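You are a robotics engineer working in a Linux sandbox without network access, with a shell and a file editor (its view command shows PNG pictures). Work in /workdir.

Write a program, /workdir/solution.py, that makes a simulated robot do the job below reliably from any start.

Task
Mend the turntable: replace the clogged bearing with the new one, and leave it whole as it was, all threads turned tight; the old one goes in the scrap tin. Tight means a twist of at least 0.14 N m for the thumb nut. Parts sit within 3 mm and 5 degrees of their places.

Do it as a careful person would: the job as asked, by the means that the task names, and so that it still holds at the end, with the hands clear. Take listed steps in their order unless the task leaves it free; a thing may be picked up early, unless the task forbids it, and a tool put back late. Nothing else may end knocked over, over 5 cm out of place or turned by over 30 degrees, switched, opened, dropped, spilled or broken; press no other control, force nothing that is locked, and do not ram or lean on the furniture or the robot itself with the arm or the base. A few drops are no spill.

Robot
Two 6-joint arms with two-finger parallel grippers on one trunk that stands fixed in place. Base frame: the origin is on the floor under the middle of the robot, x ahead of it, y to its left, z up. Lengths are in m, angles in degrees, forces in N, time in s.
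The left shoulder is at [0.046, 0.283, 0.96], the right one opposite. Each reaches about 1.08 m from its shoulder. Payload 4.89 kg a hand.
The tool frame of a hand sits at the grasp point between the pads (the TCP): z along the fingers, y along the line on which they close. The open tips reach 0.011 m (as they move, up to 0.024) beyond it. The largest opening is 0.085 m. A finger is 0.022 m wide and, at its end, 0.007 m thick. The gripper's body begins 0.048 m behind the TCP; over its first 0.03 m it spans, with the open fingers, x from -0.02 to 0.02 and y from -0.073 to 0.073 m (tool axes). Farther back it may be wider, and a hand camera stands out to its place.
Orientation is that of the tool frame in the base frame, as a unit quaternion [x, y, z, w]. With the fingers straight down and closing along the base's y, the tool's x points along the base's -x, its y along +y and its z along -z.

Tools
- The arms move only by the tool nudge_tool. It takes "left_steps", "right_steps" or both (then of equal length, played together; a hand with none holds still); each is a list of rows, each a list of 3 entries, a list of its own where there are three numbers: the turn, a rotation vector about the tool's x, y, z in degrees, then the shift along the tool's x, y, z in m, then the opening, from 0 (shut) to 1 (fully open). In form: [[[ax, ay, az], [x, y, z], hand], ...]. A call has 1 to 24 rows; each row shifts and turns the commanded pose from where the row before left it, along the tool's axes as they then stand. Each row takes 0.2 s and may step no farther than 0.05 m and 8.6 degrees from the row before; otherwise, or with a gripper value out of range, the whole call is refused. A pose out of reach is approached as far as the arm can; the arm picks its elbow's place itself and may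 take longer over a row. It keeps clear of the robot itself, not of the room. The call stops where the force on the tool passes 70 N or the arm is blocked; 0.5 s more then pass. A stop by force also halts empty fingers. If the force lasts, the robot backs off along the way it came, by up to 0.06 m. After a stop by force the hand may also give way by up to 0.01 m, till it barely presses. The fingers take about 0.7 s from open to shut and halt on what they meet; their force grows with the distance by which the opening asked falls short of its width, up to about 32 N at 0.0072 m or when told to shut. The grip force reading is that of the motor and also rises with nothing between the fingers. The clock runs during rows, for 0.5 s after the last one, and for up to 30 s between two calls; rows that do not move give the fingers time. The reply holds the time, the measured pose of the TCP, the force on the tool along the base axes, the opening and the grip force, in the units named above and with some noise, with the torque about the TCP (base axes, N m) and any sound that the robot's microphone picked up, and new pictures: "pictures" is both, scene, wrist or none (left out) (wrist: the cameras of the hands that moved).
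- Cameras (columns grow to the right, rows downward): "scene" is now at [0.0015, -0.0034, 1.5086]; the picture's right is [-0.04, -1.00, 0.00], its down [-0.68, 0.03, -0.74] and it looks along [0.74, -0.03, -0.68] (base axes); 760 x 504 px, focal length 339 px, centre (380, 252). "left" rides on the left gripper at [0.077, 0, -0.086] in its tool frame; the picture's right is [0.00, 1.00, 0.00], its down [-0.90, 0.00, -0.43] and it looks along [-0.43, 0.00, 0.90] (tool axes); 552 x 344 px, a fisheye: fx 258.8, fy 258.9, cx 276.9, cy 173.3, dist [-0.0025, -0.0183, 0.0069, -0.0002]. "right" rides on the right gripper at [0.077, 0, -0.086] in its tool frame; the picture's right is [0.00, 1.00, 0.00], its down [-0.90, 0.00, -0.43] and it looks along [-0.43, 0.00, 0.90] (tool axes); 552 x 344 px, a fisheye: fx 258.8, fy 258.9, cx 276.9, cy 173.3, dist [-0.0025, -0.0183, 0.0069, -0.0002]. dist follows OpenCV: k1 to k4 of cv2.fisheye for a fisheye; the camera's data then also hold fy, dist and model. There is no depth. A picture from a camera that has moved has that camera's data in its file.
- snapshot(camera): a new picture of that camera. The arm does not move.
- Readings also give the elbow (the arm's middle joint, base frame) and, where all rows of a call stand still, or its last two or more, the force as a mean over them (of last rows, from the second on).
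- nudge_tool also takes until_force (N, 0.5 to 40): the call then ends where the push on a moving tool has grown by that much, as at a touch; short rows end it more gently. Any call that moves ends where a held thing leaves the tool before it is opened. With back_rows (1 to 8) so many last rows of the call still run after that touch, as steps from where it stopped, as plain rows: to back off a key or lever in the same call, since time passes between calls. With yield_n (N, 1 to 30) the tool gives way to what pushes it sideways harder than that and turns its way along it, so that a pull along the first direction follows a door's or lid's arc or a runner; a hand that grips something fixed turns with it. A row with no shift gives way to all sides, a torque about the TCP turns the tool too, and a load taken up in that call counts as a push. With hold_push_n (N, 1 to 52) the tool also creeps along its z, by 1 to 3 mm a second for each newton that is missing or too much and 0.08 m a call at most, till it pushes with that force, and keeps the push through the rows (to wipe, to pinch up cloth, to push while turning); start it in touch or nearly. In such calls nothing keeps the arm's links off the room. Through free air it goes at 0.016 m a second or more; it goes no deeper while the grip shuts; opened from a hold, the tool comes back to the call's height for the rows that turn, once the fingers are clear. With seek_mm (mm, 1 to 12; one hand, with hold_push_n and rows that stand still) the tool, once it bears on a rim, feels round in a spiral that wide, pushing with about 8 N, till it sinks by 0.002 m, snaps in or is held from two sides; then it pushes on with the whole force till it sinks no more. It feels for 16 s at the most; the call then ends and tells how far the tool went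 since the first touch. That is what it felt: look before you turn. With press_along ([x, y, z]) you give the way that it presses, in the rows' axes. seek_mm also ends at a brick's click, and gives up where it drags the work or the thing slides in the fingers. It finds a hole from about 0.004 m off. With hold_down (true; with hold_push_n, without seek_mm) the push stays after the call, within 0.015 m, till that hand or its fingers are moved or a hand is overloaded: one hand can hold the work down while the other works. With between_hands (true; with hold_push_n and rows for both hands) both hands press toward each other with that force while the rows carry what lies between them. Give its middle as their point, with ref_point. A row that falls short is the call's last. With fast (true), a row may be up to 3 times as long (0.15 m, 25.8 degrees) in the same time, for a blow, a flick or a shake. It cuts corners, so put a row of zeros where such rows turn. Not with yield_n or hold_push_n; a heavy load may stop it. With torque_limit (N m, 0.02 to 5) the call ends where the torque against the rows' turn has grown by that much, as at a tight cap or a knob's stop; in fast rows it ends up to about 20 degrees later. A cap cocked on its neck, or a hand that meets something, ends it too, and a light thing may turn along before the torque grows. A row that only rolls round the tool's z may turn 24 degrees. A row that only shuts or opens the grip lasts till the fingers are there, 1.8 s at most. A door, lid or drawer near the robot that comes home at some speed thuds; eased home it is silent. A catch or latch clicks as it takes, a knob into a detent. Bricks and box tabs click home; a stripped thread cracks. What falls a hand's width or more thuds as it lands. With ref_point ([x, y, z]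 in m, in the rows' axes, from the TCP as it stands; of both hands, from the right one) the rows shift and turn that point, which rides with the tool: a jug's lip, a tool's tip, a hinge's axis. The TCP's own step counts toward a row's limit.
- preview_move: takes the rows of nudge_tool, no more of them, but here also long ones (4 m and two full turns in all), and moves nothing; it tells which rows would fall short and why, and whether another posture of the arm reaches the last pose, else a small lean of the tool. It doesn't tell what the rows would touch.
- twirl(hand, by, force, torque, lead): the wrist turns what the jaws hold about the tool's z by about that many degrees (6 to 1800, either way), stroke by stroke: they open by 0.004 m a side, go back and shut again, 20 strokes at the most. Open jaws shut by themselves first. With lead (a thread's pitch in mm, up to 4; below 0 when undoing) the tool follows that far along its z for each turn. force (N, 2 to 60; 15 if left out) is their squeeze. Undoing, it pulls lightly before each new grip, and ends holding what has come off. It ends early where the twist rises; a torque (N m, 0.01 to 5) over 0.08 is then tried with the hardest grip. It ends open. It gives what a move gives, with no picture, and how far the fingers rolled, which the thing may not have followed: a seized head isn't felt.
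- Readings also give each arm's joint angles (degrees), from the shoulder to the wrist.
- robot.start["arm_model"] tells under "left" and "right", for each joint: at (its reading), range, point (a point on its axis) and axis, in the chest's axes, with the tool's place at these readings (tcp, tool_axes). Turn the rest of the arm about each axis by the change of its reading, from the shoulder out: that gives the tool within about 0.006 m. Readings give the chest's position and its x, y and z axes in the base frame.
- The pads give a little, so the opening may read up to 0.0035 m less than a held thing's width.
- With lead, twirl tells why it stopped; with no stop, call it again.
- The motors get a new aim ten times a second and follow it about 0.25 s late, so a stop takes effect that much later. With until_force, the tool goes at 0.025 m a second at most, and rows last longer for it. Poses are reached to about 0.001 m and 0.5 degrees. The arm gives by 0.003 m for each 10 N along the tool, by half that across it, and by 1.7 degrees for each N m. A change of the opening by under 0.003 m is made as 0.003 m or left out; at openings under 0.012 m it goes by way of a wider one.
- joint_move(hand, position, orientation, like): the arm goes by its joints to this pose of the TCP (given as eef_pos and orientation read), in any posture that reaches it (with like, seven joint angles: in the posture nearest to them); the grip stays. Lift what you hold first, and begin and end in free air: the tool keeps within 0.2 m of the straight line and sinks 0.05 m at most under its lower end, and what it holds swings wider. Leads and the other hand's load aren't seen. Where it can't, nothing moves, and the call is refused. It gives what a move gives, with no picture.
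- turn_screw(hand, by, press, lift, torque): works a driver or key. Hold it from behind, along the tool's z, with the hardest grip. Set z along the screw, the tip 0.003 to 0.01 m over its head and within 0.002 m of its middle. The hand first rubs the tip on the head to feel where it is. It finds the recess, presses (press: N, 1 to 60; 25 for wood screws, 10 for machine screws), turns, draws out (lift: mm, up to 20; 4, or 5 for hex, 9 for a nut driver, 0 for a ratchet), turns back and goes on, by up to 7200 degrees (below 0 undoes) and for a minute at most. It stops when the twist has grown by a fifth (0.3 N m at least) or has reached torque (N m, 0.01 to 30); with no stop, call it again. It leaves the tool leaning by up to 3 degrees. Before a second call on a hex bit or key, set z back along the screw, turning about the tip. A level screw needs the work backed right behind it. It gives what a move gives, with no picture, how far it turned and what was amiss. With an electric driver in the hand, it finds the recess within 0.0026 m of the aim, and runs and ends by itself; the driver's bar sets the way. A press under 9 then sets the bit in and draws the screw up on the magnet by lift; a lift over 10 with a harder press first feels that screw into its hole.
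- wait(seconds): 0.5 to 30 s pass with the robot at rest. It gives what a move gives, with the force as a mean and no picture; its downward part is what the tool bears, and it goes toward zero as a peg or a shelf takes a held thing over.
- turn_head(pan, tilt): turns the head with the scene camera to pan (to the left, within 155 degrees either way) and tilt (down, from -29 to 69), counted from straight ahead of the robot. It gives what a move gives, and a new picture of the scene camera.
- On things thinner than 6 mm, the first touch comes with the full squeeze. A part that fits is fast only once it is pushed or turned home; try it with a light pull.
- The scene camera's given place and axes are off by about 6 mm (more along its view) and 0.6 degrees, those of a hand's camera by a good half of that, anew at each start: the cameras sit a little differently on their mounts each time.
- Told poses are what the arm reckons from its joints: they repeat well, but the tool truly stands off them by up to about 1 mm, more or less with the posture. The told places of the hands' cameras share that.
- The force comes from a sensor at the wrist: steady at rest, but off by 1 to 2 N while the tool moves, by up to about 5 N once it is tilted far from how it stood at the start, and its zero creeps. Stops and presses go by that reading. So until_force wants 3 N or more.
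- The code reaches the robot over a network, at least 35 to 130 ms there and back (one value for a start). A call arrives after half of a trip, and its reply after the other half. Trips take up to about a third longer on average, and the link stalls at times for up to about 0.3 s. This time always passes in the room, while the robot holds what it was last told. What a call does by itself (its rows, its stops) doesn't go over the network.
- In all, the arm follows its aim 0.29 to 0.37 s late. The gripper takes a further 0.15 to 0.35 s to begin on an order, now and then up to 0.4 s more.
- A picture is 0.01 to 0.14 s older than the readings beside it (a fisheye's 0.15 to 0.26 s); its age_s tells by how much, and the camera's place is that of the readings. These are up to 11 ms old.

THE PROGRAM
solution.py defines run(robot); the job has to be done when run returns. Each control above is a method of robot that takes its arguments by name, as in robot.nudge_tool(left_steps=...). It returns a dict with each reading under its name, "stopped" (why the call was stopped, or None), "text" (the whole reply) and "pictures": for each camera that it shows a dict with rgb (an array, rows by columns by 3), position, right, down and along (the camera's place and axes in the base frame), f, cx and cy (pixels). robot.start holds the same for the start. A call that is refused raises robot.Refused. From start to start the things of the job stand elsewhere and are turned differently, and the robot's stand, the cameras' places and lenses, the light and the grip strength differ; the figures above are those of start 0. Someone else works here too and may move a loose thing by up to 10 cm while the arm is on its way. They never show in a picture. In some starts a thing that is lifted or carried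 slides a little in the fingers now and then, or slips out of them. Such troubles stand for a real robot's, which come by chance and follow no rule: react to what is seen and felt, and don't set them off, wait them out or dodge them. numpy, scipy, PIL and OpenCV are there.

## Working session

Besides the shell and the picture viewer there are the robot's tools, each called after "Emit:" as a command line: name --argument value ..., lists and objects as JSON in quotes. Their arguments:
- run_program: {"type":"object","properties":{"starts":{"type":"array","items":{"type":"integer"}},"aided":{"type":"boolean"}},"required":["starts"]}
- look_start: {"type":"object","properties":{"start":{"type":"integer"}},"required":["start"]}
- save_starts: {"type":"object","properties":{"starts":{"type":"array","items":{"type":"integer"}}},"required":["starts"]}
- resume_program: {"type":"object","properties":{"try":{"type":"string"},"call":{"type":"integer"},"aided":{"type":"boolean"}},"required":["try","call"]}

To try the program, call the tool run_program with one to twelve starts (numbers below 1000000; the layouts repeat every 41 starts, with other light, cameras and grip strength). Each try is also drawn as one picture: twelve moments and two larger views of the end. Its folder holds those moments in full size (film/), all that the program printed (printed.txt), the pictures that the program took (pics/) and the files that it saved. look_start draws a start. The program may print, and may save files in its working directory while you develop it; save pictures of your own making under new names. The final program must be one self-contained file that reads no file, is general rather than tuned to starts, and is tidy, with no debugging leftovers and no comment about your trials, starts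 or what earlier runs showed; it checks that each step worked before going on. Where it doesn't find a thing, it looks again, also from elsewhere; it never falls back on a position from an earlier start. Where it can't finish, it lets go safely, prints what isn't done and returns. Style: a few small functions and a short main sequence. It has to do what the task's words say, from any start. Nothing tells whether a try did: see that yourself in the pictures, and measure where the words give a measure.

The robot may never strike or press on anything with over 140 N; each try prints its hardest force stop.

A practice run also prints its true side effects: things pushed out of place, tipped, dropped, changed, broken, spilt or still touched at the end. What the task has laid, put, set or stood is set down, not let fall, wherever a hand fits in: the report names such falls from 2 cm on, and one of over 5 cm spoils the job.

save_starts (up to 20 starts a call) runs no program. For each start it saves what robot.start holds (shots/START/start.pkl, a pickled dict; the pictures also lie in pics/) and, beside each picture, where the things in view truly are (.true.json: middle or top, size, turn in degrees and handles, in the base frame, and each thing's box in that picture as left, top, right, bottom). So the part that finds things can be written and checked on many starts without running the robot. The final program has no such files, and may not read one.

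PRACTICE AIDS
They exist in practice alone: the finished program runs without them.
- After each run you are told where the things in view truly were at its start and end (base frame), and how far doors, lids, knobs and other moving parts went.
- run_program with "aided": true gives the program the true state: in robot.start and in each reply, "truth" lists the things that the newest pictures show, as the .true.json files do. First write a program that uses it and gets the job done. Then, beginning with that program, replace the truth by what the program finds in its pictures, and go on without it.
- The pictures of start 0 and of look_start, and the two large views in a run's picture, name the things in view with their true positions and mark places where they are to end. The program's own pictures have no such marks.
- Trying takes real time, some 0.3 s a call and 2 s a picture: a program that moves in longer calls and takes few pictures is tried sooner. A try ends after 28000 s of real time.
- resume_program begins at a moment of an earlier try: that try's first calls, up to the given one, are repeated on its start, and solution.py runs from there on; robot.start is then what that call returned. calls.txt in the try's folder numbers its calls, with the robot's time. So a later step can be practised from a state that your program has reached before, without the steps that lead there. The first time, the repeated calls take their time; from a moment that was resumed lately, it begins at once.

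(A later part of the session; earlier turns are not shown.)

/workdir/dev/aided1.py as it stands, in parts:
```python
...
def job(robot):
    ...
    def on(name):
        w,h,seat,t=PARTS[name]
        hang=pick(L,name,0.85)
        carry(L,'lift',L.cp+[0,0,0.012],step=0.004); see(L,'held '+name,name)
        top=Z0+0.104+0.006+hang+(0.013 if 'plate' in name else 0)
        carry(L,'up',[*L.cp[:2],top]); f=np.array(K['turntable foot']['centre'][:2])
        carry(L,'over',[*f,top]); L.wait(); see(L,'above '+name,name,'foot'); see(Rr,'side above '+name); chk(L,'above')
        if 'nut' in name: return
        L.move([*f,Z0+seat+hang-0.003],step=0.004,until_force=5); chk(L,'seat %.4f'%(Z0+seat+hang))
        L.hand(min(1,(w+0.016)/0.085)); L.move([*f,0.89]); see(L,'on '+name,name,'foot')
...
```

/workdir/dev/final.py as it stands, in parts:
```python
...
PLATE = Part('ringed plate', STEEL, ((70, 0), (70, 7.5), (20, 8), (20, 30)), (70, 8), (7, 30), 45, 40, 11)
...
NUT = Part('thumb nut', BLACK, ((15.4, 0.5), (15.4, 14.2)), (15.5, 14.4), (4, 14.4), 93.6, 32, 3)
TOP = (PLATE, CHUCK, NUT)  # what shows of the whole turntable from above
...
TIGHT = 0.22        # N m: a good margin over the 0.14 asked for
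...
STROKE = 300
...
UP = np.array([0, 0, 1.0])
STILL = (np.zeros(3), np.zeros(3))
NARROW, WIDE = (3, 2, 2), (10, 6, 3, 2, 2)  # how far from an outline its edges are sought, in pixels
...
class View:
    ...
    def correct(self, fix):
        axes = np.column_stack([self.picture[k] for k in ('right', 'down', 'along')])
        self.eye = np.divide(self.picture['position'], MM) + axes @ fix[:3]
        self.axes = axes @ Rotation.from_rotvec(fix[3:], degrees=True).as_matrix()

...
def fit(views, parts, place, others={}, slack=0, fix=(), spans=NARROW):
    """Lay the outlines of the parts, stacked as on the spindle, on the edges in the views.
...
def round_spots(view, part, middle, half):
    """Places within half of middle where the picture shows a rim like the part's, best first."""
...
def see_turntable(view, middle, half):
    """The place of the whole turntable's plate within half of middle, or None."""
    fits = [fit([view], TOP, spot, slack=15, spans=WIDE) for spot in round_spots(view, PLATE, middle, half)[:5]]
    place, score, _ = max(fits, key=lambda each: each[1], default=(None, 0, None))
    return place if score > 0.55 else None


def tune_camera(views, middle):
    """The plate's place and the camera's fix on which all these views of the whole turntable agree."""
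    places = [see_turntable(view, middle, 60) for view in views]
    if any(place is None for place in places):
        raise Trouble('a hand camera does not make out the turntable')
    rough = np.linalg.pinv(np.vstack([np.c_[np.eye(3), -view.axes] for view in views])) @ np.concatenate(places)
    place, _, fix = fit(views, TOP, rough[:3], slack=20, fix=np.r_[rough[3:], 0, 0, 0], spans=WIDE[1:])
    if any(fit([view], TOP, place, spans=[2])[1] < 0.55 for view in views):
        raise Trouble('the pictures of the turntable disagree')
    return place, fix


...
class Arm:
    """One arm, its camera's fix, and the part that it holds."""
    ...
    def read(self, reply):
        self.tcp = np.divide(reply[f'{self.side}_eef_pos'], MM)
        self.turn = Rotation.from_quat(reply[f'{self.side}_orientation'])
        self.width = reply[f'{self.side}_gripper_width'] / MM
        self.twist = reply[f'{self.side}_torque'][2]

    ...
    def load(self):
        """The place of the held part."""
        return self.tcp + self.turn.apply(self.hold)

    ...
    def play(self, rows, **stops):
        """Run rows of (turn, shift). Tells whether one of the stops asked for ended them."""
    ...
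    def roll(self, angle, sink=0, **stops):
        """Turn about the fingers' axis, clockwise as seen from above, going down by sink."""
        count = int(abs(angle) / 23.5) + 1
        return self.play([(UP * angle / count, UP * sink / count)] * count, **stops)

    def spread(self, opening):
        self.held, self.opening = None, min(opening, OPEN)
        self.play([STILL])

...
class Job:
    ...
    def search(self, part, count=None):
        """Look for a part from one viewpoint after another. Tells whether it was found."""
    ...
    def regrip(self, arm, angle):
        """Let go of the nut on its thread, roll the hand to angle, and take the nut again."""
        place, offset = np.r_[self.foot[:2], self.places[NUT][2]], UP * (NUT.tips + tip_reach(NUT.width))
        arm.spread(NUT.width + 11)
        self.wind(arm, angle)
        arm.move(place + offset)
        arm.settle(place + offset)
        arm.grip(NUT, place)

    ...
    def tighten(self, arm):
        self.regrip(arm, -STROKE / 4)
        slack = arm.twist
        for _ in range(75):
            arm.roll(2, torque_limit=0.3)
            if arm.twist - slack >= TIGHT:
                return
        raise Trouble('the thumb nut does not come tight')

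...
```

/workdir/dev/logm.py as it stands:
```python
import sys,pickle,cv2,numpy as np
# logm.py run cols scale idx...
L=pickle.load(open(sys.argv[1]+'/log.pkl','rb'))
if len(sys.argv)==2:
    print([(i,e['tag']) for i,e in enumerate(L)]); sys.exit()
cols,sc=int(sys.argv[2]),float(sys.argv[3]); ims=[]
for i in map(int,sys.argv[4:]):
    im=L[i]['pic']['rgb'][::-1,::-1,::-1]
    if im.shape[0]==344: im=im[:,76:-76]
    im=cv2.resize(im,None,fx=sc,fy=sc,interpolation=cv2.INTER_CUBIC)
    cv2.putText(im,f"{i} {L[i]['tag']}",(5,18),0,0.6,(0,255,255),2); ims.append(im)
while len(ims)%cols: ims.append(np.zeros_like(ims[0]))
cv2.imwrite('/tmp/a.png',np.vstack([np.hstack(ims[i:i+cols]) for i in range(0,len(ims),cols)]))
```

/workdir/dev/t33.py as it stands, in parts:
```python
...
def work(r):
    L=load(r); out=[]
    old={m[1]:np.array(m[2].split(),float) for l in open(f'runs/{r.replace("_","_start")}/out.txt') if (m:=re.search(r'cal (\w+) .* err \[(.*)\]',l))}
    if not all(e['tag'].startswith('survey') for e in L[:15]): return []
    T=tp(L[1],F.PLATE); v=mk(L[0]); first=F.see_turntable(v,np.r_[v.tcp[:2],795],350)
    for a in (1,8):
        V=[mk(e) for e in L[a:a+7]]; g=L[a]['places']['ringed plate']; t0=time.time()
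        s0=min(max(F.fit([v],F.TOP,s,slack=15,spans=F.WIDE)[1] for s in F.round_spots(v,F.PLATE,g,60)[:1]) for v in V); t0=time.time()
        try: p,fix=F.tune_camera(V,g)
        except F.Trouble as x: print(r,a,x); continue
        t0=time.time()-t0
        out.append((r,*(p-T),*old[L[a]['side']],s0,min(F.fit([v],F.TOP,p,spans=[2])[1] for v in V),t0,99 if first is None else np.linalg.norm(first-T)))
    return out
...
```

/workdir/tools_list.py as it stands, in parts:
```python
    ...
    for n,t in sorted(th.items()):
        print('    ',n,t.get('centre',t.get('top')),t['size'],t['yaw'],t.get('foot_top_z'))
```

```bash
cd /workdir && cat > dev/t32.py <<'E'
import sys; sys.path.insert(0,'dev'); from t9 import *
for r,rng in (('032_65',range(1,8)),('032_66',range(1,15))):
    L=load(r); T=tp(L[1],F.PLATE); print(r,'guess',L[1]['places']['ringed plate']-T)
    for i in rng:
        e=L[i]; v=mk(e); g=e['places']['ringed plate']
        fits=[(s,*F.fit([v],F.TOP,s,slack=15,spans=F.WIDE)) for s in (g,*F.round_spots(v,F.PLATE,g,60)[:5])]
        b=max(fits[1:],key=lambda f:f[2]); print(i,e['side'],'first',fits[1][0]-T,'best',b[1]-T,np.array([f[2] for f in fits]))
E
python dev/t32.py | sed 's/array//g'; sed -n '/screw_on/,$p' runs/032_start71/out.txt | grep -v settled | cut -c1-170 | head -20;  python dev/logm.py runs/032_start65 4 0.8 1 2 3 4 5 6 7
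```

```text
032_65 guess [ -0.69  -5.21 -11.55]
1 right first [  1.31   1.29 -11.55] best [-2.38 -0.21 -0.09] [0.33 0.95 0.3  0.31 0.36 0.51]
2 right first [ -0.19   5.79 -11.55] best [-2.06 -0.21  1.28] [0.87 0.88 0.87 0.34 0.32 0.3 ]
3 right first [ -3.19  -1.71 -11.55] best [-2.16  0.08  1.1 ] [0.36 0.34 0.88 0.37 0.3  0.26]
4 right first [ -9.19  -1.71 -11.55] best [ -9.62  -2.06 -12.85] [0.85 0.4  0.34 0.27 0.25 0.2 ]
5 right first [  4.31  -1.71 -11.55] best [  2.44   1.58 -14.57] [0.35 0.36 0.34 0.33 0.25 0.31]
6 right first [  5.81  -6.21 -11.55] best [  8.02  -6.36 -12.86] [0.35 0.44 0.41 0.23 0.25 0.27]
7 right first [ -6.19  -4.71 -11.55] best [2.5  1.11 0.84] [0.96 0.41 0.96 0.31 0.25 0.24]
032_66 guess [ 0.78 -8.4  -8.71]
1 right first [ 1.28  5.6  -8.71] best [-0.78  5.11 -7.85] [0.3  0.91 0.3  0.35 0.29 0.22]
2 right first [-3.22  4.1  -8.71] best [-3.56  3.58 -8.68] [0.33 0.88 0.36 0.31 0.28 0.27]
3 right first [-3.22  4.1  -8.71] best [-3.84  3.48 -7.85] [0.26 0.87 0.22 0.33 0.24 0.23]
4 right first [-0.22 -4.9  -8.71] best [ 1.51 -5.57 -7.91] [0.82 0.82 0.29 0.26 0.36 0.21]
5 right first [-4.72 -1.9  -8.71] best [-4.55 -3.01 -7.87] [0.85 0.85 0.26 0.25 0.24 0.24]
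6 right first [ 2.78  4.1  -8.71] best [ 2.51  4.33 -7.63] [0.37 0.92 0.28 0.25 0.24 0.2 ]
7 right first [ 5.78 -1.9  -8.71] best [ 5.28 -1.73 -7.71] [0.42 0.91 0.29 0.27 0.22 0.21]
8 left first [-0.91 -4.36 -1.37] best [ 2.7  -7.94 -6.33] [0.93 0.93 0.39 0.29 0.29 0.27]
9 left first [-5.41 -4.36 -1.37] best [-0.76 -6.58 -7.71] [0.92 0.92 0.29 0.34 0.24 0.31]
10 left first [-3.91 -1.36 -1.37] best [-0.94 -6.17 -7.97] [0.92 0.93 0.28 0.22 0.23 0.23]
11 left first [ 6.59  0.14 -1.37] best [ 3.65  5.98 -8.28] [0.87 0.87 0.24 0.29 0.25 0.27]
12 left first [ 3.59 -7.36 -1.37] best [ 6.11 -2.01 -8.11] [0.91 0.9  0.35 0.3  0.32 0.24]
13 left first [-5.41  4.64 -1.37] best [-6.61 -0.74 -8.17] [0.92 0.92 0.23 0.32 0.25 0.22]
14 left first [ 3.59  7.64 -1.37] best [-2.89  6.44 -8.16] [0.83 0.83 0.27 0.25 0.25 0.26]
 624.0   screw_on left
 627.2    hold 63 [-0.4 -0.  26.4] seen [-1.3  0.3 28.4] err [-0.3  0.1 -0. ] 1
 632.0    lowered -0.1 off [-0.   0.1]
 742.8    STOP row 11 (left hand): the torque grew by the amount asked; the com [] [865.1  49.1 868.6] F [0.8, -3.1, -0.4] T [0.07, -0.09, -0.11] w 0.032
 742.8     tighten left
 748.4      grip [-0.2 -0.  26.2] w 31.2
 754.2    twist 0.21
 758.3    inspect
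 760.4   foot [865.4  49.3 749.5] err [ 0.4 -0.7 -0.5] None
 760.4   spot 64 thumb nut 3 [865.6  49.4 843.1] err [ 0.6 -0.6 -0.9] 0
 760.4  make_safe
 764.7  END
```

View /tmp/a.png

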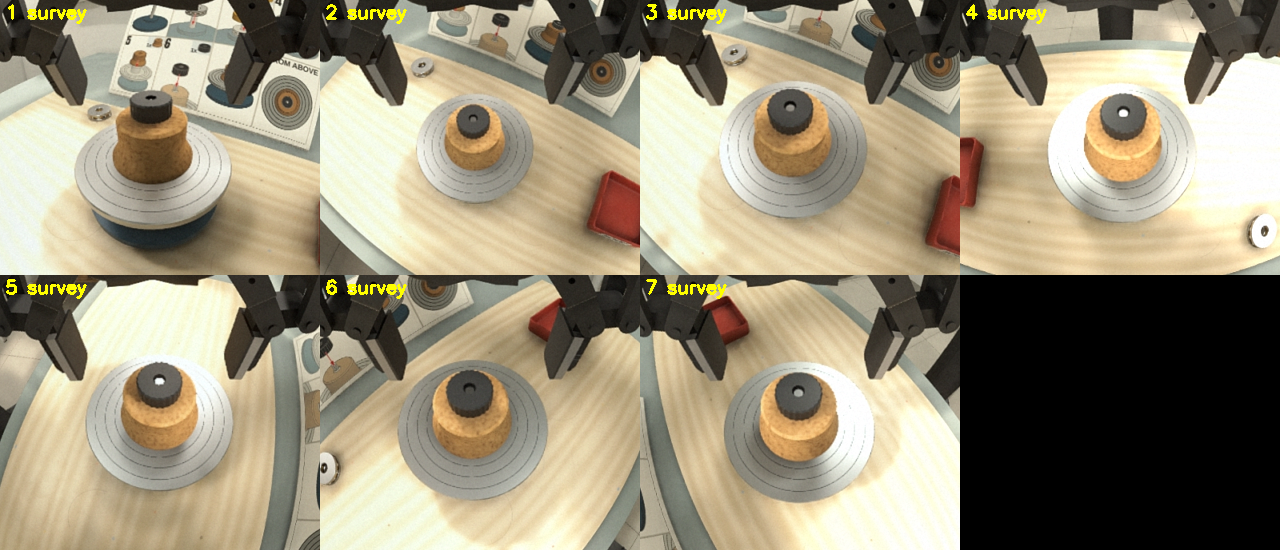

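```bash
cd /workdir && python - <<'E'
s=open('dev/final.py').read()
a=s.index("    fits = [fit([view], TOP, spot, slack=15"); b=s.index("def tune_camera")
s=s[:a]+'''    levels = (middle + UP * rise for rise in (0, 6, -6, 12, -12, 18, -18, 24, -24))
    spots = (spot for level in levels for spot in round_spots(view, PLATE, level, half)[:3])
    fits = (fit([view], TOP, spot, slack=15, spans=WIDE) for spot in spots)
    return next((place for place, score, _ in fits if score > 0.6), None)


'''+s[b:]
open('dev/final.py','w').write(s)
E
cat > dev/t34.py <<'E'
import sys,re,glob; sys.path.insert(0,'dev'); from t9 import *
for f in sorted(glob.glob('runs/03[12]_*/log.pkl')+glob.glob('runs/027_*/log.pkl')):
    L=pickle.load(open(f,'rb')); t=L[-1]['truth']; o=open(f.replace('log.pkl','out.txt')).read()
    if 'screw_on' not in o: continue
    o=o[o.rindex('screw_on'):]; t0=float(re.findall(r'([\d.]+) +lowered',o)[-1]); m=re.search(r'([\d.]+) +STOP row (\d+).*\] \[(.*?)\] F.* T \[.*, (.*)\]',o); t1=float(re.search(r'([\d.]+) +tighten',o)[1]); t2=re.search(r'([\d.]+) +twist (.*)',o)
    print(f[5:-8],'nut',t['thumb nut']['yaw'],t['thumb nut']['foot_top_z'],'foot',t.get('turntable foot',{}).get('yaw'),'run %.0f'%(t1-t0),m and (m[2],m[3].split()[2],m[4]),'tighten %.0f'%(float(t2[1])-t1),t2[2])
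L=load('032_66')
for a in (1,8):
    V=[mk(e) for e in L[a:a+7]]; T=tp(L[1],F.PLATE); P=[F.see_turntable(v,L[a]['places']['ringed plate'],60) for v in V]
    rough=np.linalg.pinv(np.vstack([np.c_[np.eye(3),-v.axes] for v in V]))@np.concatenate(P)
    for sp in (F.WIDE[1:],F.WIDE):
        for v in V: v.correct(np.zeros(6))
        p,s,fix=F.fit(V,F.TOP,rough[:3],slack=20,fix=np.r_[rough[3:],0,0,0],spans=sp); print(rough[:3]-T,rough[3:],p-T,s,fix)
E
python dev/t34.py
```

```text
027_start123 nut 144.0 [0.844, 0.858] foot -90.0 run 105 ('5', '868.4', '-0.15') tighten 9 0.23
027_start126 nut 82.0 [0.844, 0.858] foot -90.0 run 106 ('7', '869.5', '-0.09') tighten 17 0.23
027_start127 nut 115.0 [0.844, 0.858] foot -92.0 run 110 ('6', '869.6', '-0.1') tighten 19 0.27
027_start130 nut 154.0 [0.844, 0.858] foot -90.0 run 98 ('5', '869.4', '-0.15') tighten 10 0.23
027_start131 nut 147.0 [0.844, 0.858] foot -90.0 run 84 ('5', '869.6', '-0.1') tighten 13 0.24
027_start132 nut 156.0 [0.844, 0.858] foot -90.0 run 86 ('5', '870.6', '-0.1') tighten 10 0.21
027_start133 nut 156.0 [0.844, 0.858] foot -90.0 run 99 ('5', '868.6', '-0.03') tighten 17 0.23
027_start134 nut 155.0 [0.844, 0.858] foot -90.0 run 98 ('5', '871.3', '-0.12') tighten 13 0.22
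027_start135 nut 154.0 [0.844, 0.858] foot -90.0 run 89 ('5', '870.8', '-0.05') tighten 16 0.25
027_start136 nut 152.0 [0.844, 0.858] foot -90.0 run 91 ('5', '869.4', '-0.17') tighten 9 0.24
027_start137 nut 152.0 [0.844, 0.858] foot -90.0 run 100 ('5', '870.1', '-0.1') tighten 15 0.23
027_start138 nut 140.0 [0.844, 0.858] foot -90.0 run 100 ('5', '870.3', '-0.1') tighten 61 0.3
031_start29 nut 159.0 [0.844, 0.858] foot -90.0 run 101 ('5', '868.4', '-0.04') tighten 13 0.23
031_start38 nut 158.0 [0.844, 0.858] foot -90.0 run 95 ('5', '871.1', '-0.07') tighten 16 0.25
031_start62 nut 147.0 [0.844, 0.858] foot -90.0 run 100 ('5', '869.1', '-0.16') tighten 14 0.22
031_start64 nut 155.0 [0.844, 0.858] foot -90.0 run 96 ('5', '869.8', '-0.1') tighten 14 0.24
031_start67 nut 112.0 [0.844, 0.858] foot -135.0 run 93 ('5', '870.1', '-0.14') tighten 14 0.25
031_start76 nut 159.0 [0.844, 0.858] foot -90.0 run 90 ('5', '869.9', '-0.1') tighten 14 0.23
031_start81 nut 158.0 [0.844, 0.858] foot -90.0 run 88 ('5', '869.6', '-0.12') tighten 13 0.22
032_start108 nut 124.0 [0.844, 0.858] foot -135.0 run 102 ('5', '869.9', '-0.14') tighten 7 0.16
032_start61 nut 157.0 [0.844, 0.858] foot -90.0 run 97 ('5', '868.8', '-0.12') tighten 9 0.24
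032_start63 nut 154.0 [0.844, 0.858] foot -90.0 run 95 ('5', '870.7', '-0.09') tighten 13 0.24
032_start66 nut 153.0 [0.844, 0.858] foot -90.0 run 101 ('5', '869.4', '-0.08') tighten 16 0.24
032_start68 nut 154.0 [0.844, 0.858] foot -90.0 run 86 ('5', '869.5', '-0.13') tighten 9 0.23
032_start69 nut 147.0 [0.844, 0.858] foot -90.0 run 96 ('5', '869.', '-0.1') tighten 16 0.23
032_start70 nut 164.0 [0.844, 0.858] foot -90.0 run 96 ('5', '869.4', '-0.15') tighten 11 0.22
032_start71 nut -8.0 [0.844, 0.858] foot -90.0 run 111 ('11', '868.6', '-0.11') tighten 11 0.21
032_start72 nut 155.0 [0.844, 0.858] foot -90.0 run 102 ('5', '869.6', '-0.05') tighten 13 0.28
032_start73 nut 150.0 [0.844, 0.858] foot -90.0 run 102 ('5', '869.4', '-0.08') tighten 20 0.23
032_start79 nut 162.0 [0.844, 0.858] foot -90.0 run 98 ('5', '869.4', '-0.14') tighten 13 0.2
[ 0.07 -0.33 -1.5 ] [-5.19  3.95 -5.27] [ 0.09 -0.36 -1.37] 0.8762399338031841 [-5.37  4.14 -5.25  0.06  0.03  0.48]
[ 0.07 -0.33 -1.5 ] [-5.19  3.95 -5.27] [ 0.09 -0.36 -1.38] 0.8767256735540144 [-5.38  4.15 -5.24  0.07  0.03  0.49]
[-0.13  0.35 -0.1 ] [ 6.27  1.34 -8.27] [ 0.07  0.48 -1.44] 0.3631774500596416 [-2.1  -8.46 -1.15 -2.46  1.69  0.37]
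[-0.13  0.35 -0.1 ] [ 6.27  1.34 -8.27] [-0.13  0.38 -0.41] 0.8963445703023665 [ 4.88  1.73 -8.09  0.15  0.39 -0.05]
```

```bash
cd /workdir && python - <<'E'
s=open('dev/final.py').read()
def rep(a,b):
    global s
    assert s.count(a)==1,a
    s=s.replace(a,b)
rep("""    place, _, fix = fit(views, TOP, rough[:3], slack=20, fix=np.r_[rough[3:], 0, 0, 0], spans=WIDE[1:])
""","""    fix = np.r_[rough[3:], 0, 0, 0]
    for view in views:
        view.correct(fix)
    place, _, fix = fit(views, TOP, rough[:3], slack=20, fix=fix, spans=WIDE)
""")
open('dev/final.py','w').write(s)
E
export OMP_NUM_THREADS=1 OPENBLAS_NUM_THREADS=1; sed -i "s/for a in (1,8):/for a in ((1,) if r=='032_65' else (1,8)):/; s/\*old\[L\[a\]\['side'\]\]/*old.get(L[a]['side'],np.zeros(3))/" dev/t33.py; python dev/t33.py $(ls runs/02[1379]_*/log.pkl runs/03[12]_*/log.pkl | sed 's/runs.//; s/start//; s/.log.pkl//')
grep " tighten\| twist" runs/032_start108/out.txt runs/027_start138/out.txt; tail -22 runs/032_start108/calls.txt | tr '\n' ';'
```

```text
113 
med [-0.03 -0.03 -0.11  0.    0.   -0.1   0.83  0.84  1.6   5.92] 
sd [0.3  0.39 0.51 0.78 0.68 2.29 0.15 0.04 0.51 2.93] 
min [-0.73 -1.22 -1.37 -0.7  -5.6  -1.3   0.26  0.63  1.44  1.98] 
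max [ 0.7   1.09  1.28  6.9   1.1  23.4   0.91  0.91  6.54 15.18]
021_84 [ 0.07 -0.31 -0.16  0.1  -0.3  -0.2   0.31  0.75  1.86 11.23]
021_89 [ 0.22 -0.1   0.65  0.2  -0.1   0.6   0.27  0.85  1.81  8.03]
023_100 [-0.12  0.52  0.64 -0.1   0.5   0.6   0.27  0.86  6.54  6.29]
023_99 [0.25 0.3  1.18 0.2  0.3  1.2  0.33 0.77 2.28 3.1 ]
027_123 [ 0.21 -0.22 -0.27  3.5  -2.1   1.2   0.29  0.76  2.63 15.18]
027_123 [-0.22 -0.18 -1.15 -0.2  -0.2  -1.1   0.39  0.87  1.8  15.18]
027_130 [0.15 0.2  0.2  0.2  0.2  0.2  0.26 0.78 3.06 6.12]
027_133 [ 0.11  0.08 -0.18  0.1   0.1  -0.2   0.39  0.85  2.08  7.01]
031_79 [ 0.15 -0.16 -0.14  6.9  -5.6   4.6   0.86  0.88  1.55 13.15]
031_79 [-0.25  0.17  0.16 -0.1   0.2  23.4   0.83  0.83  1.64 13.15]
032_108 [0.54 0.27 0.16 0.5  0.3  0.2  0.72 0.63 1.55 3.97]
032_65 [ 0.32 -0.04  0.19  0.    0.    0.    0.34  0.82  2.71 12.69]
runs/032_start108/out.txt: 772.9     tighten left
runs/032_start108/out.txt: 780.2    twist 0.16
runs/027_start138/out.txt: 727.5     tighten left
runs/027_start138/out.txt: 788.6    twist 0.3
472 761.0 s nudge_tool;473 762.3 s nudge_tool;474 765.7 s nudge_tool;475 766.8 s nudge_tool;476 767.9 s nudge_tool;477 769.0 s nudge_tool;478 770.1 s nudge_tool;479 771.4 s nudge_tool;480 772.9 s nudge_tool;481 774.2 s nudge_tool;482 775.1 s nudge_tool;483 776.2 s nudge_tool;484 777.3 s nudge_tool;485 779.3 s nudge_tool;486 780.2 s nudge_tool;487 781.5 s nudge_tool;488 782.8 s nudge_tool;489 784.3 s nudge_tool;490 785.4 s nudge_tool;491 786.4 s nudge_tool;492 786.4 s snapshot;493 789.9 s nudge_tool;
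```

```bash
cd /workdir && python - <<'E'
s=open('dev/final.py').read()
a=s.index("    spots = (spot for level in levels"); b=s.index("def tune_camera")
s=s[:a]+'''    best, best_score = None, 0.5
    for spot in (spot for level in levels for spot in round_spots(view, PLATE, level, half)[:3]):
        place, score, _ = fit([view], TOP, spot, slack=15, spans=WIDE)
        if score > best_score:
            best, best_score = place, score
        if score > 0.65:
            break
    return best


'''+s[b:]
s=s.replace("spans=[2])[1] < 0.55","spans=[2])[1] < 0.47")
open('dev/final.py','w').write(s)
E
cat > dev/tw.py <<'E'

def run(robot):
    a = Arm.__new__(Arm); a.robot, a.side, a.held, a.opening = robot, 'left', None, 43; a.read(robot.start)
    def rd(n):
        out = []
        for _ in range(n): a.play([STILL]); out.append(a.twist)
        return out
    print('open', rd(6)); a.spread(0); print('grip', a.twist, a.width, rd(3)); out = []
    for _ in range(16): a.roll(2, torque_limit=0.3); out.append(a.twist)
    print('turn', out, rd(2)); a.spread(43); print('open', rd(3))
E
cat dev/final.py dev/tw.py > solution.py; grep -n "^4[23][0-9] " runs/027_start138/calls.txt | tr '\n' ';' | sed 's/ s nudge_tool//g'
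```

```text
420:420 700.5;421:421 701.9;422:422 705.3;423:423 706.5;424:424 707.7;425:425 708.9;426:426 710.1;427:427 711.7;428:428 715.2;429:429 716.6;430:430 720.0;431:431 721.3;432:432 722.5;433:433 723.7;434:434 726.0;435:435 727.5;436:436 728.7;437:437 729.7;438:438 730.9;439:439 732.0;
```

Emit:
resume_program --try "032_start108" --call 484

```text
start 108: the program ran to its end; ended at 808 s after 32 calls; force stops 0; side effects: none; picture: runs/033_start108/film.png
truly, at the start (base frame, m): new bearing middle [0.938, 0.148, 0.756], turned -125.0 degrees; ringed plate middle [0.788, 0.131, 0.81], turned -135.0 degrees; cork chuck middle [0.788, 0.131, 0.822], turned -135.0 degrees; thumb nut middle [0.788, 0.131, 0.851], turned -135.0 degrees; scrap tin top [0.633, -0.053, 0.754], turned -135.0 degrees; scrap tin middle [0.633, -0.053, 0.762], turned -135.0 degrees; repair ware board middle [0.774, 0.145, 0.745], turned -135.0 degrees; turntable foot middle [0.788, 0.131, 0.802], turned -135.0 degrees; turntable leaflet middle [0.959, -0.132, 0.873], turned -145.0 degrees
truly, at the end (base frame, m): new bearing middle [0.788, 0.132, 0.786], turned -137.0 degrees; ringed plate middle [0.789, 0.132, 0.81], turned -135.0 degrees; cork chuck middle [0.789, 0.132, 0.822], turned -135.0 degrees; thumb nut middle [0.788, 0.132, 0.851], turned 108.0 degrees; clogged bearing middle [0.633, -0.052, 0.76], turned 139.0 degrees; scrap tin top [0.633, -0.053, 0.754], turned -135.0 degrees; turntable foot middle [0.788, 0.132, 0.802], turned -135.0 degrees; repair ware board middle [0.774, 0.145, 0.745], turned -135.0 degrees; scrap tin middle [0.633, -0.053, 0.762], turned -135.0 degrees; turntable leaflet middle [0.959, -0.132, 0.873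], turned -145.0 degrees
open [0.0, 0.0, 0.0, 0.0, 0.0, 0.0]
grip -0.06 31.2 [-0.09, -0.13, -0.14]
turn [0.16, 0.16, 0.18, 0.12, 0.22, 0.22, 0.25, 0.24, 0.24, 0.3, 0.4, 0.56, 0.67, 0.59, 0.55, 0.51] [0.51, 0.49]
open [-0.01, 0.0, -0.01]
```

```bash
cd /workdir && python - <<'E'
s=open('dev/final.py').read()
def rep(a,b):
    global s
    assert s.count(a)==1,a
    s=s.replace(a,b)
rep("""        self.regrip(arm, -STROKE / 4)
        slack = arm.twist
""","""        arm.spread(NUT.width + 11)
        zero = arm.twist
        self.regrip(arm, -STROKE / 4)
""")
rep("if arm.twist - slack >= TIGHT:","if arm.twist - zero >= TIGHT:")
open('dev/final.py','w').write(s)
E
cat dev/final.py dev/hook.py > solution.py
```

```text
(no output)
```

Emit:
run_program --starts '[65,74,75,77,78,80,105,111,117,120,149,139]' --aided true

```text
start 65: the program ran to its end; ended at 702 s after 466 calls; force stops 0; side effects: none; picture: runs/034_start65/film.png
truly, at the start (base frame, m): new bearing middle [0.917, 0.167, 0.756], turned -81.0 degrees; ringed plate middle [0.815, 0.0, 0.81], turned -90.0 degrees; cork chuck middle [0.815, 0.0, 0.822], turned -90.0 degrees; thumb nut middle [0.815, 0.0, 0.851], turned -90.0 degrees; scrap tin top [0.835, -0.24, 0.754], turned -90.0 degrees; scrap tin middle [0.835, -0.24, 0.762], turned -90.0 degrees
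truly, at the end (base frame, m): ringed plate middle [0.815, 0.0, 0.81], turned -90.0 degrees; cork chuck middle [0.815, 0.0, 0.822], turned -90.0 degrees; thumb nut middle [0.815, 0.0, 0.851], turned 157.0 degrees; clogged bearing middle [0.834, -0.239, 0.76], turned -120.0 degrees; scrap tin top [0.835, -0.24, 0.754], turned -90.0 degrees
The turntable is mended.

start 74: the program ran to its end; ended at 723 s after 484 calls; force stops 0; side effects: none; picture: runs/034_start74/film.png
truly, at the start (base frame, m): new bearing middle [0.922, 0.297, 0.756], turned 48.0 degrees; ringed plate middle [0.865, 0.05, 0.81], turned -90.0 degrees; cork chuck middle [0.865, 0.05, 0.822], turned -90.0 degrees; thumb nut middle [0.865, 0.05, 0.851], turned -90.0 degrees; scrap tin top [0.885, -0.19, 0.754], turned -90.0 degrees; turntable foot middle [0.865, 0.05, 0.802], turned -90.0 degrees; repair ware board middle [0.845, 0.05, 0.745], turned -90.0 degrees
truly, at the end (base frame, m): ringed plate middle [0.866, 0.05, 0.81], turned -90.0 degrees; cork chuck middle [0.866, 0.05, 0.822], turned -98.0 degrees; thumb nut middle [0.865, 0.05, 0.851], turned 150.0 degrees; clogged bearing middle [0.884, -0.19, 0.76], turned -130.0 degrees; scrap tin top [0.885, -0.19, 0.754], turned -90.0 degrees
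Trouble: the cork chuck is not as it was.
The turntable is mended.

start 75: the program ran to its end; ended at 706 s after 451 calls; force stops 0; side effects: none; picture: runs/034_start75/film.png
truly, at the start (base frame, m): new bearing middle [0.921, 0.278, 0.756], turned -47.0 degrees; ringed plate middle [0.865, 0.05, 0.81], turned -90.0 degrees; cork chuck middle [0.865, 0.05, 0.822], turned -90.0 degrees; thumb nut middle [0.865, 0.05, 0.851], turned -90.0 degrees; scrap tin top [0.885, -0.19, 0.754], turned -90.0 degrees; scrap tin middle [0.885, -0.19, 0.762], turned -90.0 degrees; repair ware board middle [0.845, 0.05, 0.745], turned -90.0 degrees; turntable foot middle [0.865, 0.05, 0.802], turned -90.0 degrees
truly, at the end (base frame, m): ringed plate middle [0.865, 0.05, 0.81], turned -90.0 degrees; cork chuck middle [0.865, 0.05, 0.822], turned -90.0 degrees; thumb nut middle [0.865, 0.05, 0.851], turned 151.0 degrees; clogged bearing middle [0.885, -0.191, 0.76], turned -131.0 degrees; scrap tin top [0.885, -0.19, 0.754], turned -90.0 degrees
The turntable is mended.

start 77: the program ran to its end; ended at 725 s after 434 calls; force stops 0; side effects: none; picture: runs/034_start77/film.png
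truly, at the start (base frame, m): new bearing middle [0.866, 0.195, 0.756], turned 93.0 degrees; ringed plate middle [0.865, 0.05, 0.81], turned -90.0 degrees; cork chuck middle [0.865, 0.05, 0.822], turned -90.0 degrees; thumb nut middle [0.865, 0.05, 0.851], turned -90.0 degrees; scrap tin top [0.885, -0.19, 0.754], turned -90.0 degrees; scrap tin middle [0.885, -0.19, 0.762], turned -90.0 degrees; turntable foot middle [0.865, 0.05, 0.802], turned -90.0 degrees; repair ware board middle [0.845, 0.05, 0.745], turned -90.0 degrees
truly, at the end (base frame, m): ringed plate middle [0.866, 0.049, 0.81], turned -90.0 degrees; cork chuck middle [0.865, 0.049, 0.822], turned -90.0 degrees; thumb nut middle [0.865, 0.05, 0.851], turned 56.0 degrees; clogged bearing middle [0.885, -0.191, 0.76], turned -111.0 degrees; scrap tin top [0.885, -0.19, 0.754], turned -90.0 degrees
The turntable is mended.

start 78: the program ran to its end; ended at 759 s after 484 calls; force stops 0; side effects: none; picture: runs/034_start78/film.png
truly, at the start (base frame, m): new bearing middle [0.918, 0.162, 0.756], turned -173.0 degrees; ringed plate middle [0.865, 0.05, 0.81], turned -90.0 degrees; cork chuck middle [0.865, 0.05, 0.822], turned -90.0 degrees; thumb nut middle [0.865, 0.05, 0.851], turned -90.0 degrees; scrap tin top [0.885, -0.19, 0.754], turned -90.0 degrees; scrap tin middle [0.885, -0.19, 0.762], turned -90.0 degrees
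truly, at the end (base frame, m): ringed plate middle [0.865, 0.05, 0.81], turned -90.0 degrees; cork chuck middle [0.865, 0.05, 0.822], turned -91.0 degrees; thumb nut middle [0.865, 0.05, 0.851], turned 150.0 degrees; clogged bearing middle [0.885, -0.19, 0.76], turned -128.0 degrees; scrap tin top [0.885, -0.19, 0.754], turned -90.0 degrees
The turntable is mended.

start 80: the program ran to its end; ended at 794 s after 480 calls; force stops 0; side effects: none; picture: runs/034_start80/film.png
truly, at the start (base frame, m): new bearing middle [0.878, 0.24, 0.756], turned -48.0 degrees; ringed plate middle [0.815, 0.0, 0.81], turned -90.0 degrees; cork chuck middle [0.815, 0.0, 0.822], turned -90.0 degrees; thumb nut middle [0.815, 0.0, 0.851], turned -90.0 degrees; scrap tin top [0.835, -0.24, 0.754], turned -90.0 degrees; scrap tin middle [0.835, -0.24, 0.762], turned -90.0 degrees; turntable foot middle [0.815, 0.0, 0.802], turned -90.0 degrees
truly, at the end (base frame, m): ringed plate middle [0.816, 0.0, 0.81], turned -91.0 degrees; cork chuck middle [0.816, 0.0, 0.822], turned -90.0 degrees; thumb nut middle [0.815, 0.0, 0.851], turned 155.0 degrees; clogged bearing middle [0.836, -0.24, 0.76], turned -120.0 degrees; scrap tin top [0.835, -0.24, 0.754], turned -90.0 degrees
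Trouble: the ringed plate slipped out of the fingers.
Trouble: the dust cover is not as it was.
The turntable is mended.

start 105: the program ran to its end; ended at 713 s after 438 calls; force stops 0; side effects: none; picture: runs/034_start105/film.png
truly, at the start (base frame, m): new bearing middle [0.867, 0.1, 0.756], turned 77.0 degrees; ringed plate middle [0.865, -0.05, 0.81], turned -90.0 degrees; cork chuck middle [0.865, -0.05, 0.822], turned -90.0 degrees; thumb nut middle [0.865, -0.05, 0.851], turned -90.0 degrees; scrap tin top [0.885, -0.29, 0.754], turned -90.0 degrees; scrap tin middle [0.885, -0.29, 0.762], turned -90.0 degrees
truly, at the end (base frame, m): new bearing middle [0.864, -0.05, 0.786], turned 57.0 degrees; ringed plate middle [0.864, -0.05, 0.81], turned -90.0 degrees; cork chuck middle [0.864, -0.05, 0.822], turned -90.0 degrees; thumb nut middle [0.865, -0.05, 0.851], turned 157.0 degrees; clogged bearing middle [0.884, -0.289, 0.76], turned -115.0 degrees; scrap tin top [0.885, -0.29, 0.754], turned -90.0 degrees
The turntable is mended.

start 111: the program ran to its end; ended at 817 s after 516 calls; force stops 0; side effects: none; picture: runs/034_start111/film.png
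truly, at the start (base frame, m): new bearing middle [0.887, 0.23, 0.756], turned 69.0 degrees; ringed plate middle [0.865, -0.05, 0.81], turned -90.0 degrees; cork chuck middle [0.865, -0.05, 0.822], turned -90.0 degrees; thumb nut middle [0.865, -0.05, 0.851], turned -90.0 degrees; scrap tin top [0.885, -0.29, 0.754], turned -90.0 degrees; scrap tin middle [0.885, -0.29, 0.762], turned -90.0 degrees
truly, at the end (base frame, m): new bearing middle [0.865, -0.05, 0.786], turned 39.0 degrees; ringed plate middle [0.865, -0.05, 0.81], turned -90.0 degrees; cork chuck middle [0.865, -0.05, 0.822], turned -90.0 degrees; thumb nut middle [0.865, -0.05, 0.851], turned 160.0 degrees; clogged bearing middle [0.887, -0.291, 0.76], turned -114.0 degrees; scrap tin top [0.885, -0.29, 0.754], turned -90.0 degrees
Trouble: the new bearing slipped out of the fingers.
The turntable is mended.

start 117: the program ran to its end; ended at 732 s after 473 calls; force stops 0; side effects: none; picture: runs/034_start117/film.png
truly, at the start (base frame, m): new bearing middle [0.934, 0.159, 0.756], turned -119.0 degrees; ringed plate middle [0.865, -0.05, 0.81], turned -90.0 degrees; cork chuck middle [0.865, -0.05, 0.822], turned -90.0 degrees; thumb nut middle [0.865, -0.05, 0.851], turned -90.0 degrees; scrap tin top [0.885, -0.29, 0.754], turned -90.0 degrees
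truly, at the end (base frame, m): new bearing middle [0.864, -0.05, 0.786], turned -148.0 degrees; ringed plate middle [0.865, -0.05, 0.81], turned -89.0 degrees; cork chuck middle [0.864, -0.049, 0.822], turned -90.0 degrees; thumb nut middle [0.865, -0.05, 0.851], turned 160.0 degrees; clogged bearing middle [0.884, -0.29, 0.76], turned -109.0 degrees; scrap tin top [0.885, -0.29, 0.754], turned -90.0 degrees
Trouble: the new bearing is not as it was.
The turntable is mended.

start 120: the program ran to its end; ended at 750 s after 455 calls; force stops 0; side effects: none; picture: runs/034_start120/film.png
truly, at the start (base frame, m): new bearing middle [0.828, 0.102, 0.756], turned 38.0 degrees; ringed plate middle [0.865, -0.05, 0.81], turned -90.0 degrees; cork chuck middle [0.865, -0.05, 0.822], turned -90.0 degrees; thumb nut middle [0.865, -0.05, 0.851], turned -90.0 degrees; scrap tin top [0.885, -0.29, 0.754], turned -90.0 degrees; scrap tin middle [0.885, -0.29, 0.762], turned -90.0 degrees; repair ware board middle [0.845, -0.05, 0.745], turned -90.0 degrees
truly, at the end (base frame, m): new bearing middle [0.865, -0.05, 0.786], turned 22.0 degrees; ringed plate middle [0.865, -0.051, 0.81], turned -90.0 degrees; cork chuck middle [0.865, -0.051, 0.822], turned -90.0 degrees; thumb nut middle [0.865, -0.05, 0.851], turned 163.0 degrees; clogged bearing middle [0.884, -0.292, 0.76], turned -115.0 degrees; scrap tin top [0.885, -0.29, 0.754], turned -90.0 degrees
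The turntable is mended.

start 149: the program ran to its end; ended at 720 s after 449 calls; force stops 0; side effects: none; picture: runs/034_start149/film.png
truly, at the start (base frame, m): new bearing middle [0.938, 0.148, 0.756], turned -125.0 degrees; ringed plate middle [0.788, 0.131, 0.81], turned -135.0 degrees; cork chuck middle [0.788, 0.131, 0.822], turned -135.0 degrees; thumb nut middle [0.788, 0.131, 0.851], turned -135.0 degrees; scrap tin top [0.633, -0.053, 0.754], turned -135.0 degrees; scrap tin middle [0.633, -0.053, 0.762], turned -135.0 degrees; repair ware board middle [0.774, 0.145, 0.745], turned -135.0 degrees; turntable foot middle [0.788, 0.131, 0.802], turned -135.0 degrees
truly, at the end (base frame, m): ringed plate middle [0.789, 0.131, 0.81], turned -135.0 degrees; cork chuck middle [0.789, 0.131, 0.822], turned -134.0 degrees; thumb nut middle [0.789, 0.131, 0.851], turned 113.0 degrees; clogged bearing middle [0.633, -0.053, 0.76], turned 133.0 degrees; scrap tin top [0.633, -0.053, 0.754], turned -135.0 degrees
The turntable is mended.

start 139: the program ran to its end; ended at 710 s after 476 calls; force stops 0; side effects: none; picture: runs/034_start139/film.png
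truly, at the start (base frame, m): new bearing middle [0.881, 0.366, 0.756], turned 69.0 degrees; ringed plate middle [0.815, 0.1, 0.81], turned -90.0 degrees; cork chuck middle [0.815, 0.1, 0.822], turned -90.0 degrees; thumb nut middle [0.815, 0.1, 0.851], turned -90.0 degrees; scrap tin top [0.835, -0.14, 0.754], turned -90.0 degrees; scrap tin middle [0.835, -0.14, 0.762], turned -90.0 degrees; turntable foot middle [0.815, 0.1, 0.802], turned -90.0 degrees; repair ware board middle [0.795, 0.1, 0.745], turned -90.0 degrees
truly, at the end (base frame, m): ringed plate middle [0.815, 0.1, 0.81], turned -90.0 degrees; cork chuck middle [0.815, 0.1, 0.822], turned -90.0 degrees; thumb nut middle [0.815, 0.1, 0.851], turned 148.0 degrees; clogged bearing middle [0.836, -0.14, 0.76], turned -102.0 degrees; scrap tin top [0.835, -0.14, 0.754], turned -90.0 degrees
The turntable is mended.
```

```bash
cd /workdir && grep " twist" runs/034_*/out.txt | cut -c1-200 | tail -40; awk 'length>120' dev/final.py | wc -l; wc -l dev/final.py
```

```text
runs/034_start105/out.txt: 701.2    twist 0.24
runs/034_start111/out.txt: 806.5    twist 0.26
runs/034_start117/out.txt: 721.9    twist 0.24
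runs/034_start120/out.txt: 738.9    twist 0.23
runs/034_start139/out.txt: 700.4    twist 0.22
runs/034_start149/out.txt: 710.2    twist 0.23
runs/034_start65/out.txt: 692.7    twist 0.23
runs/034_start74/out.txt: 713.3    twist 0.26
runs/034_start75/out.txt: 696.3    twist 0.26
runs/034_start77/out.txt: 714.0    twist 0.23
runs/034_start78/out.txt: 749.0    twist 0.22
runs/034_start80/out.txt: 783.2    twist 0.22
0
880 dev/final.py
```

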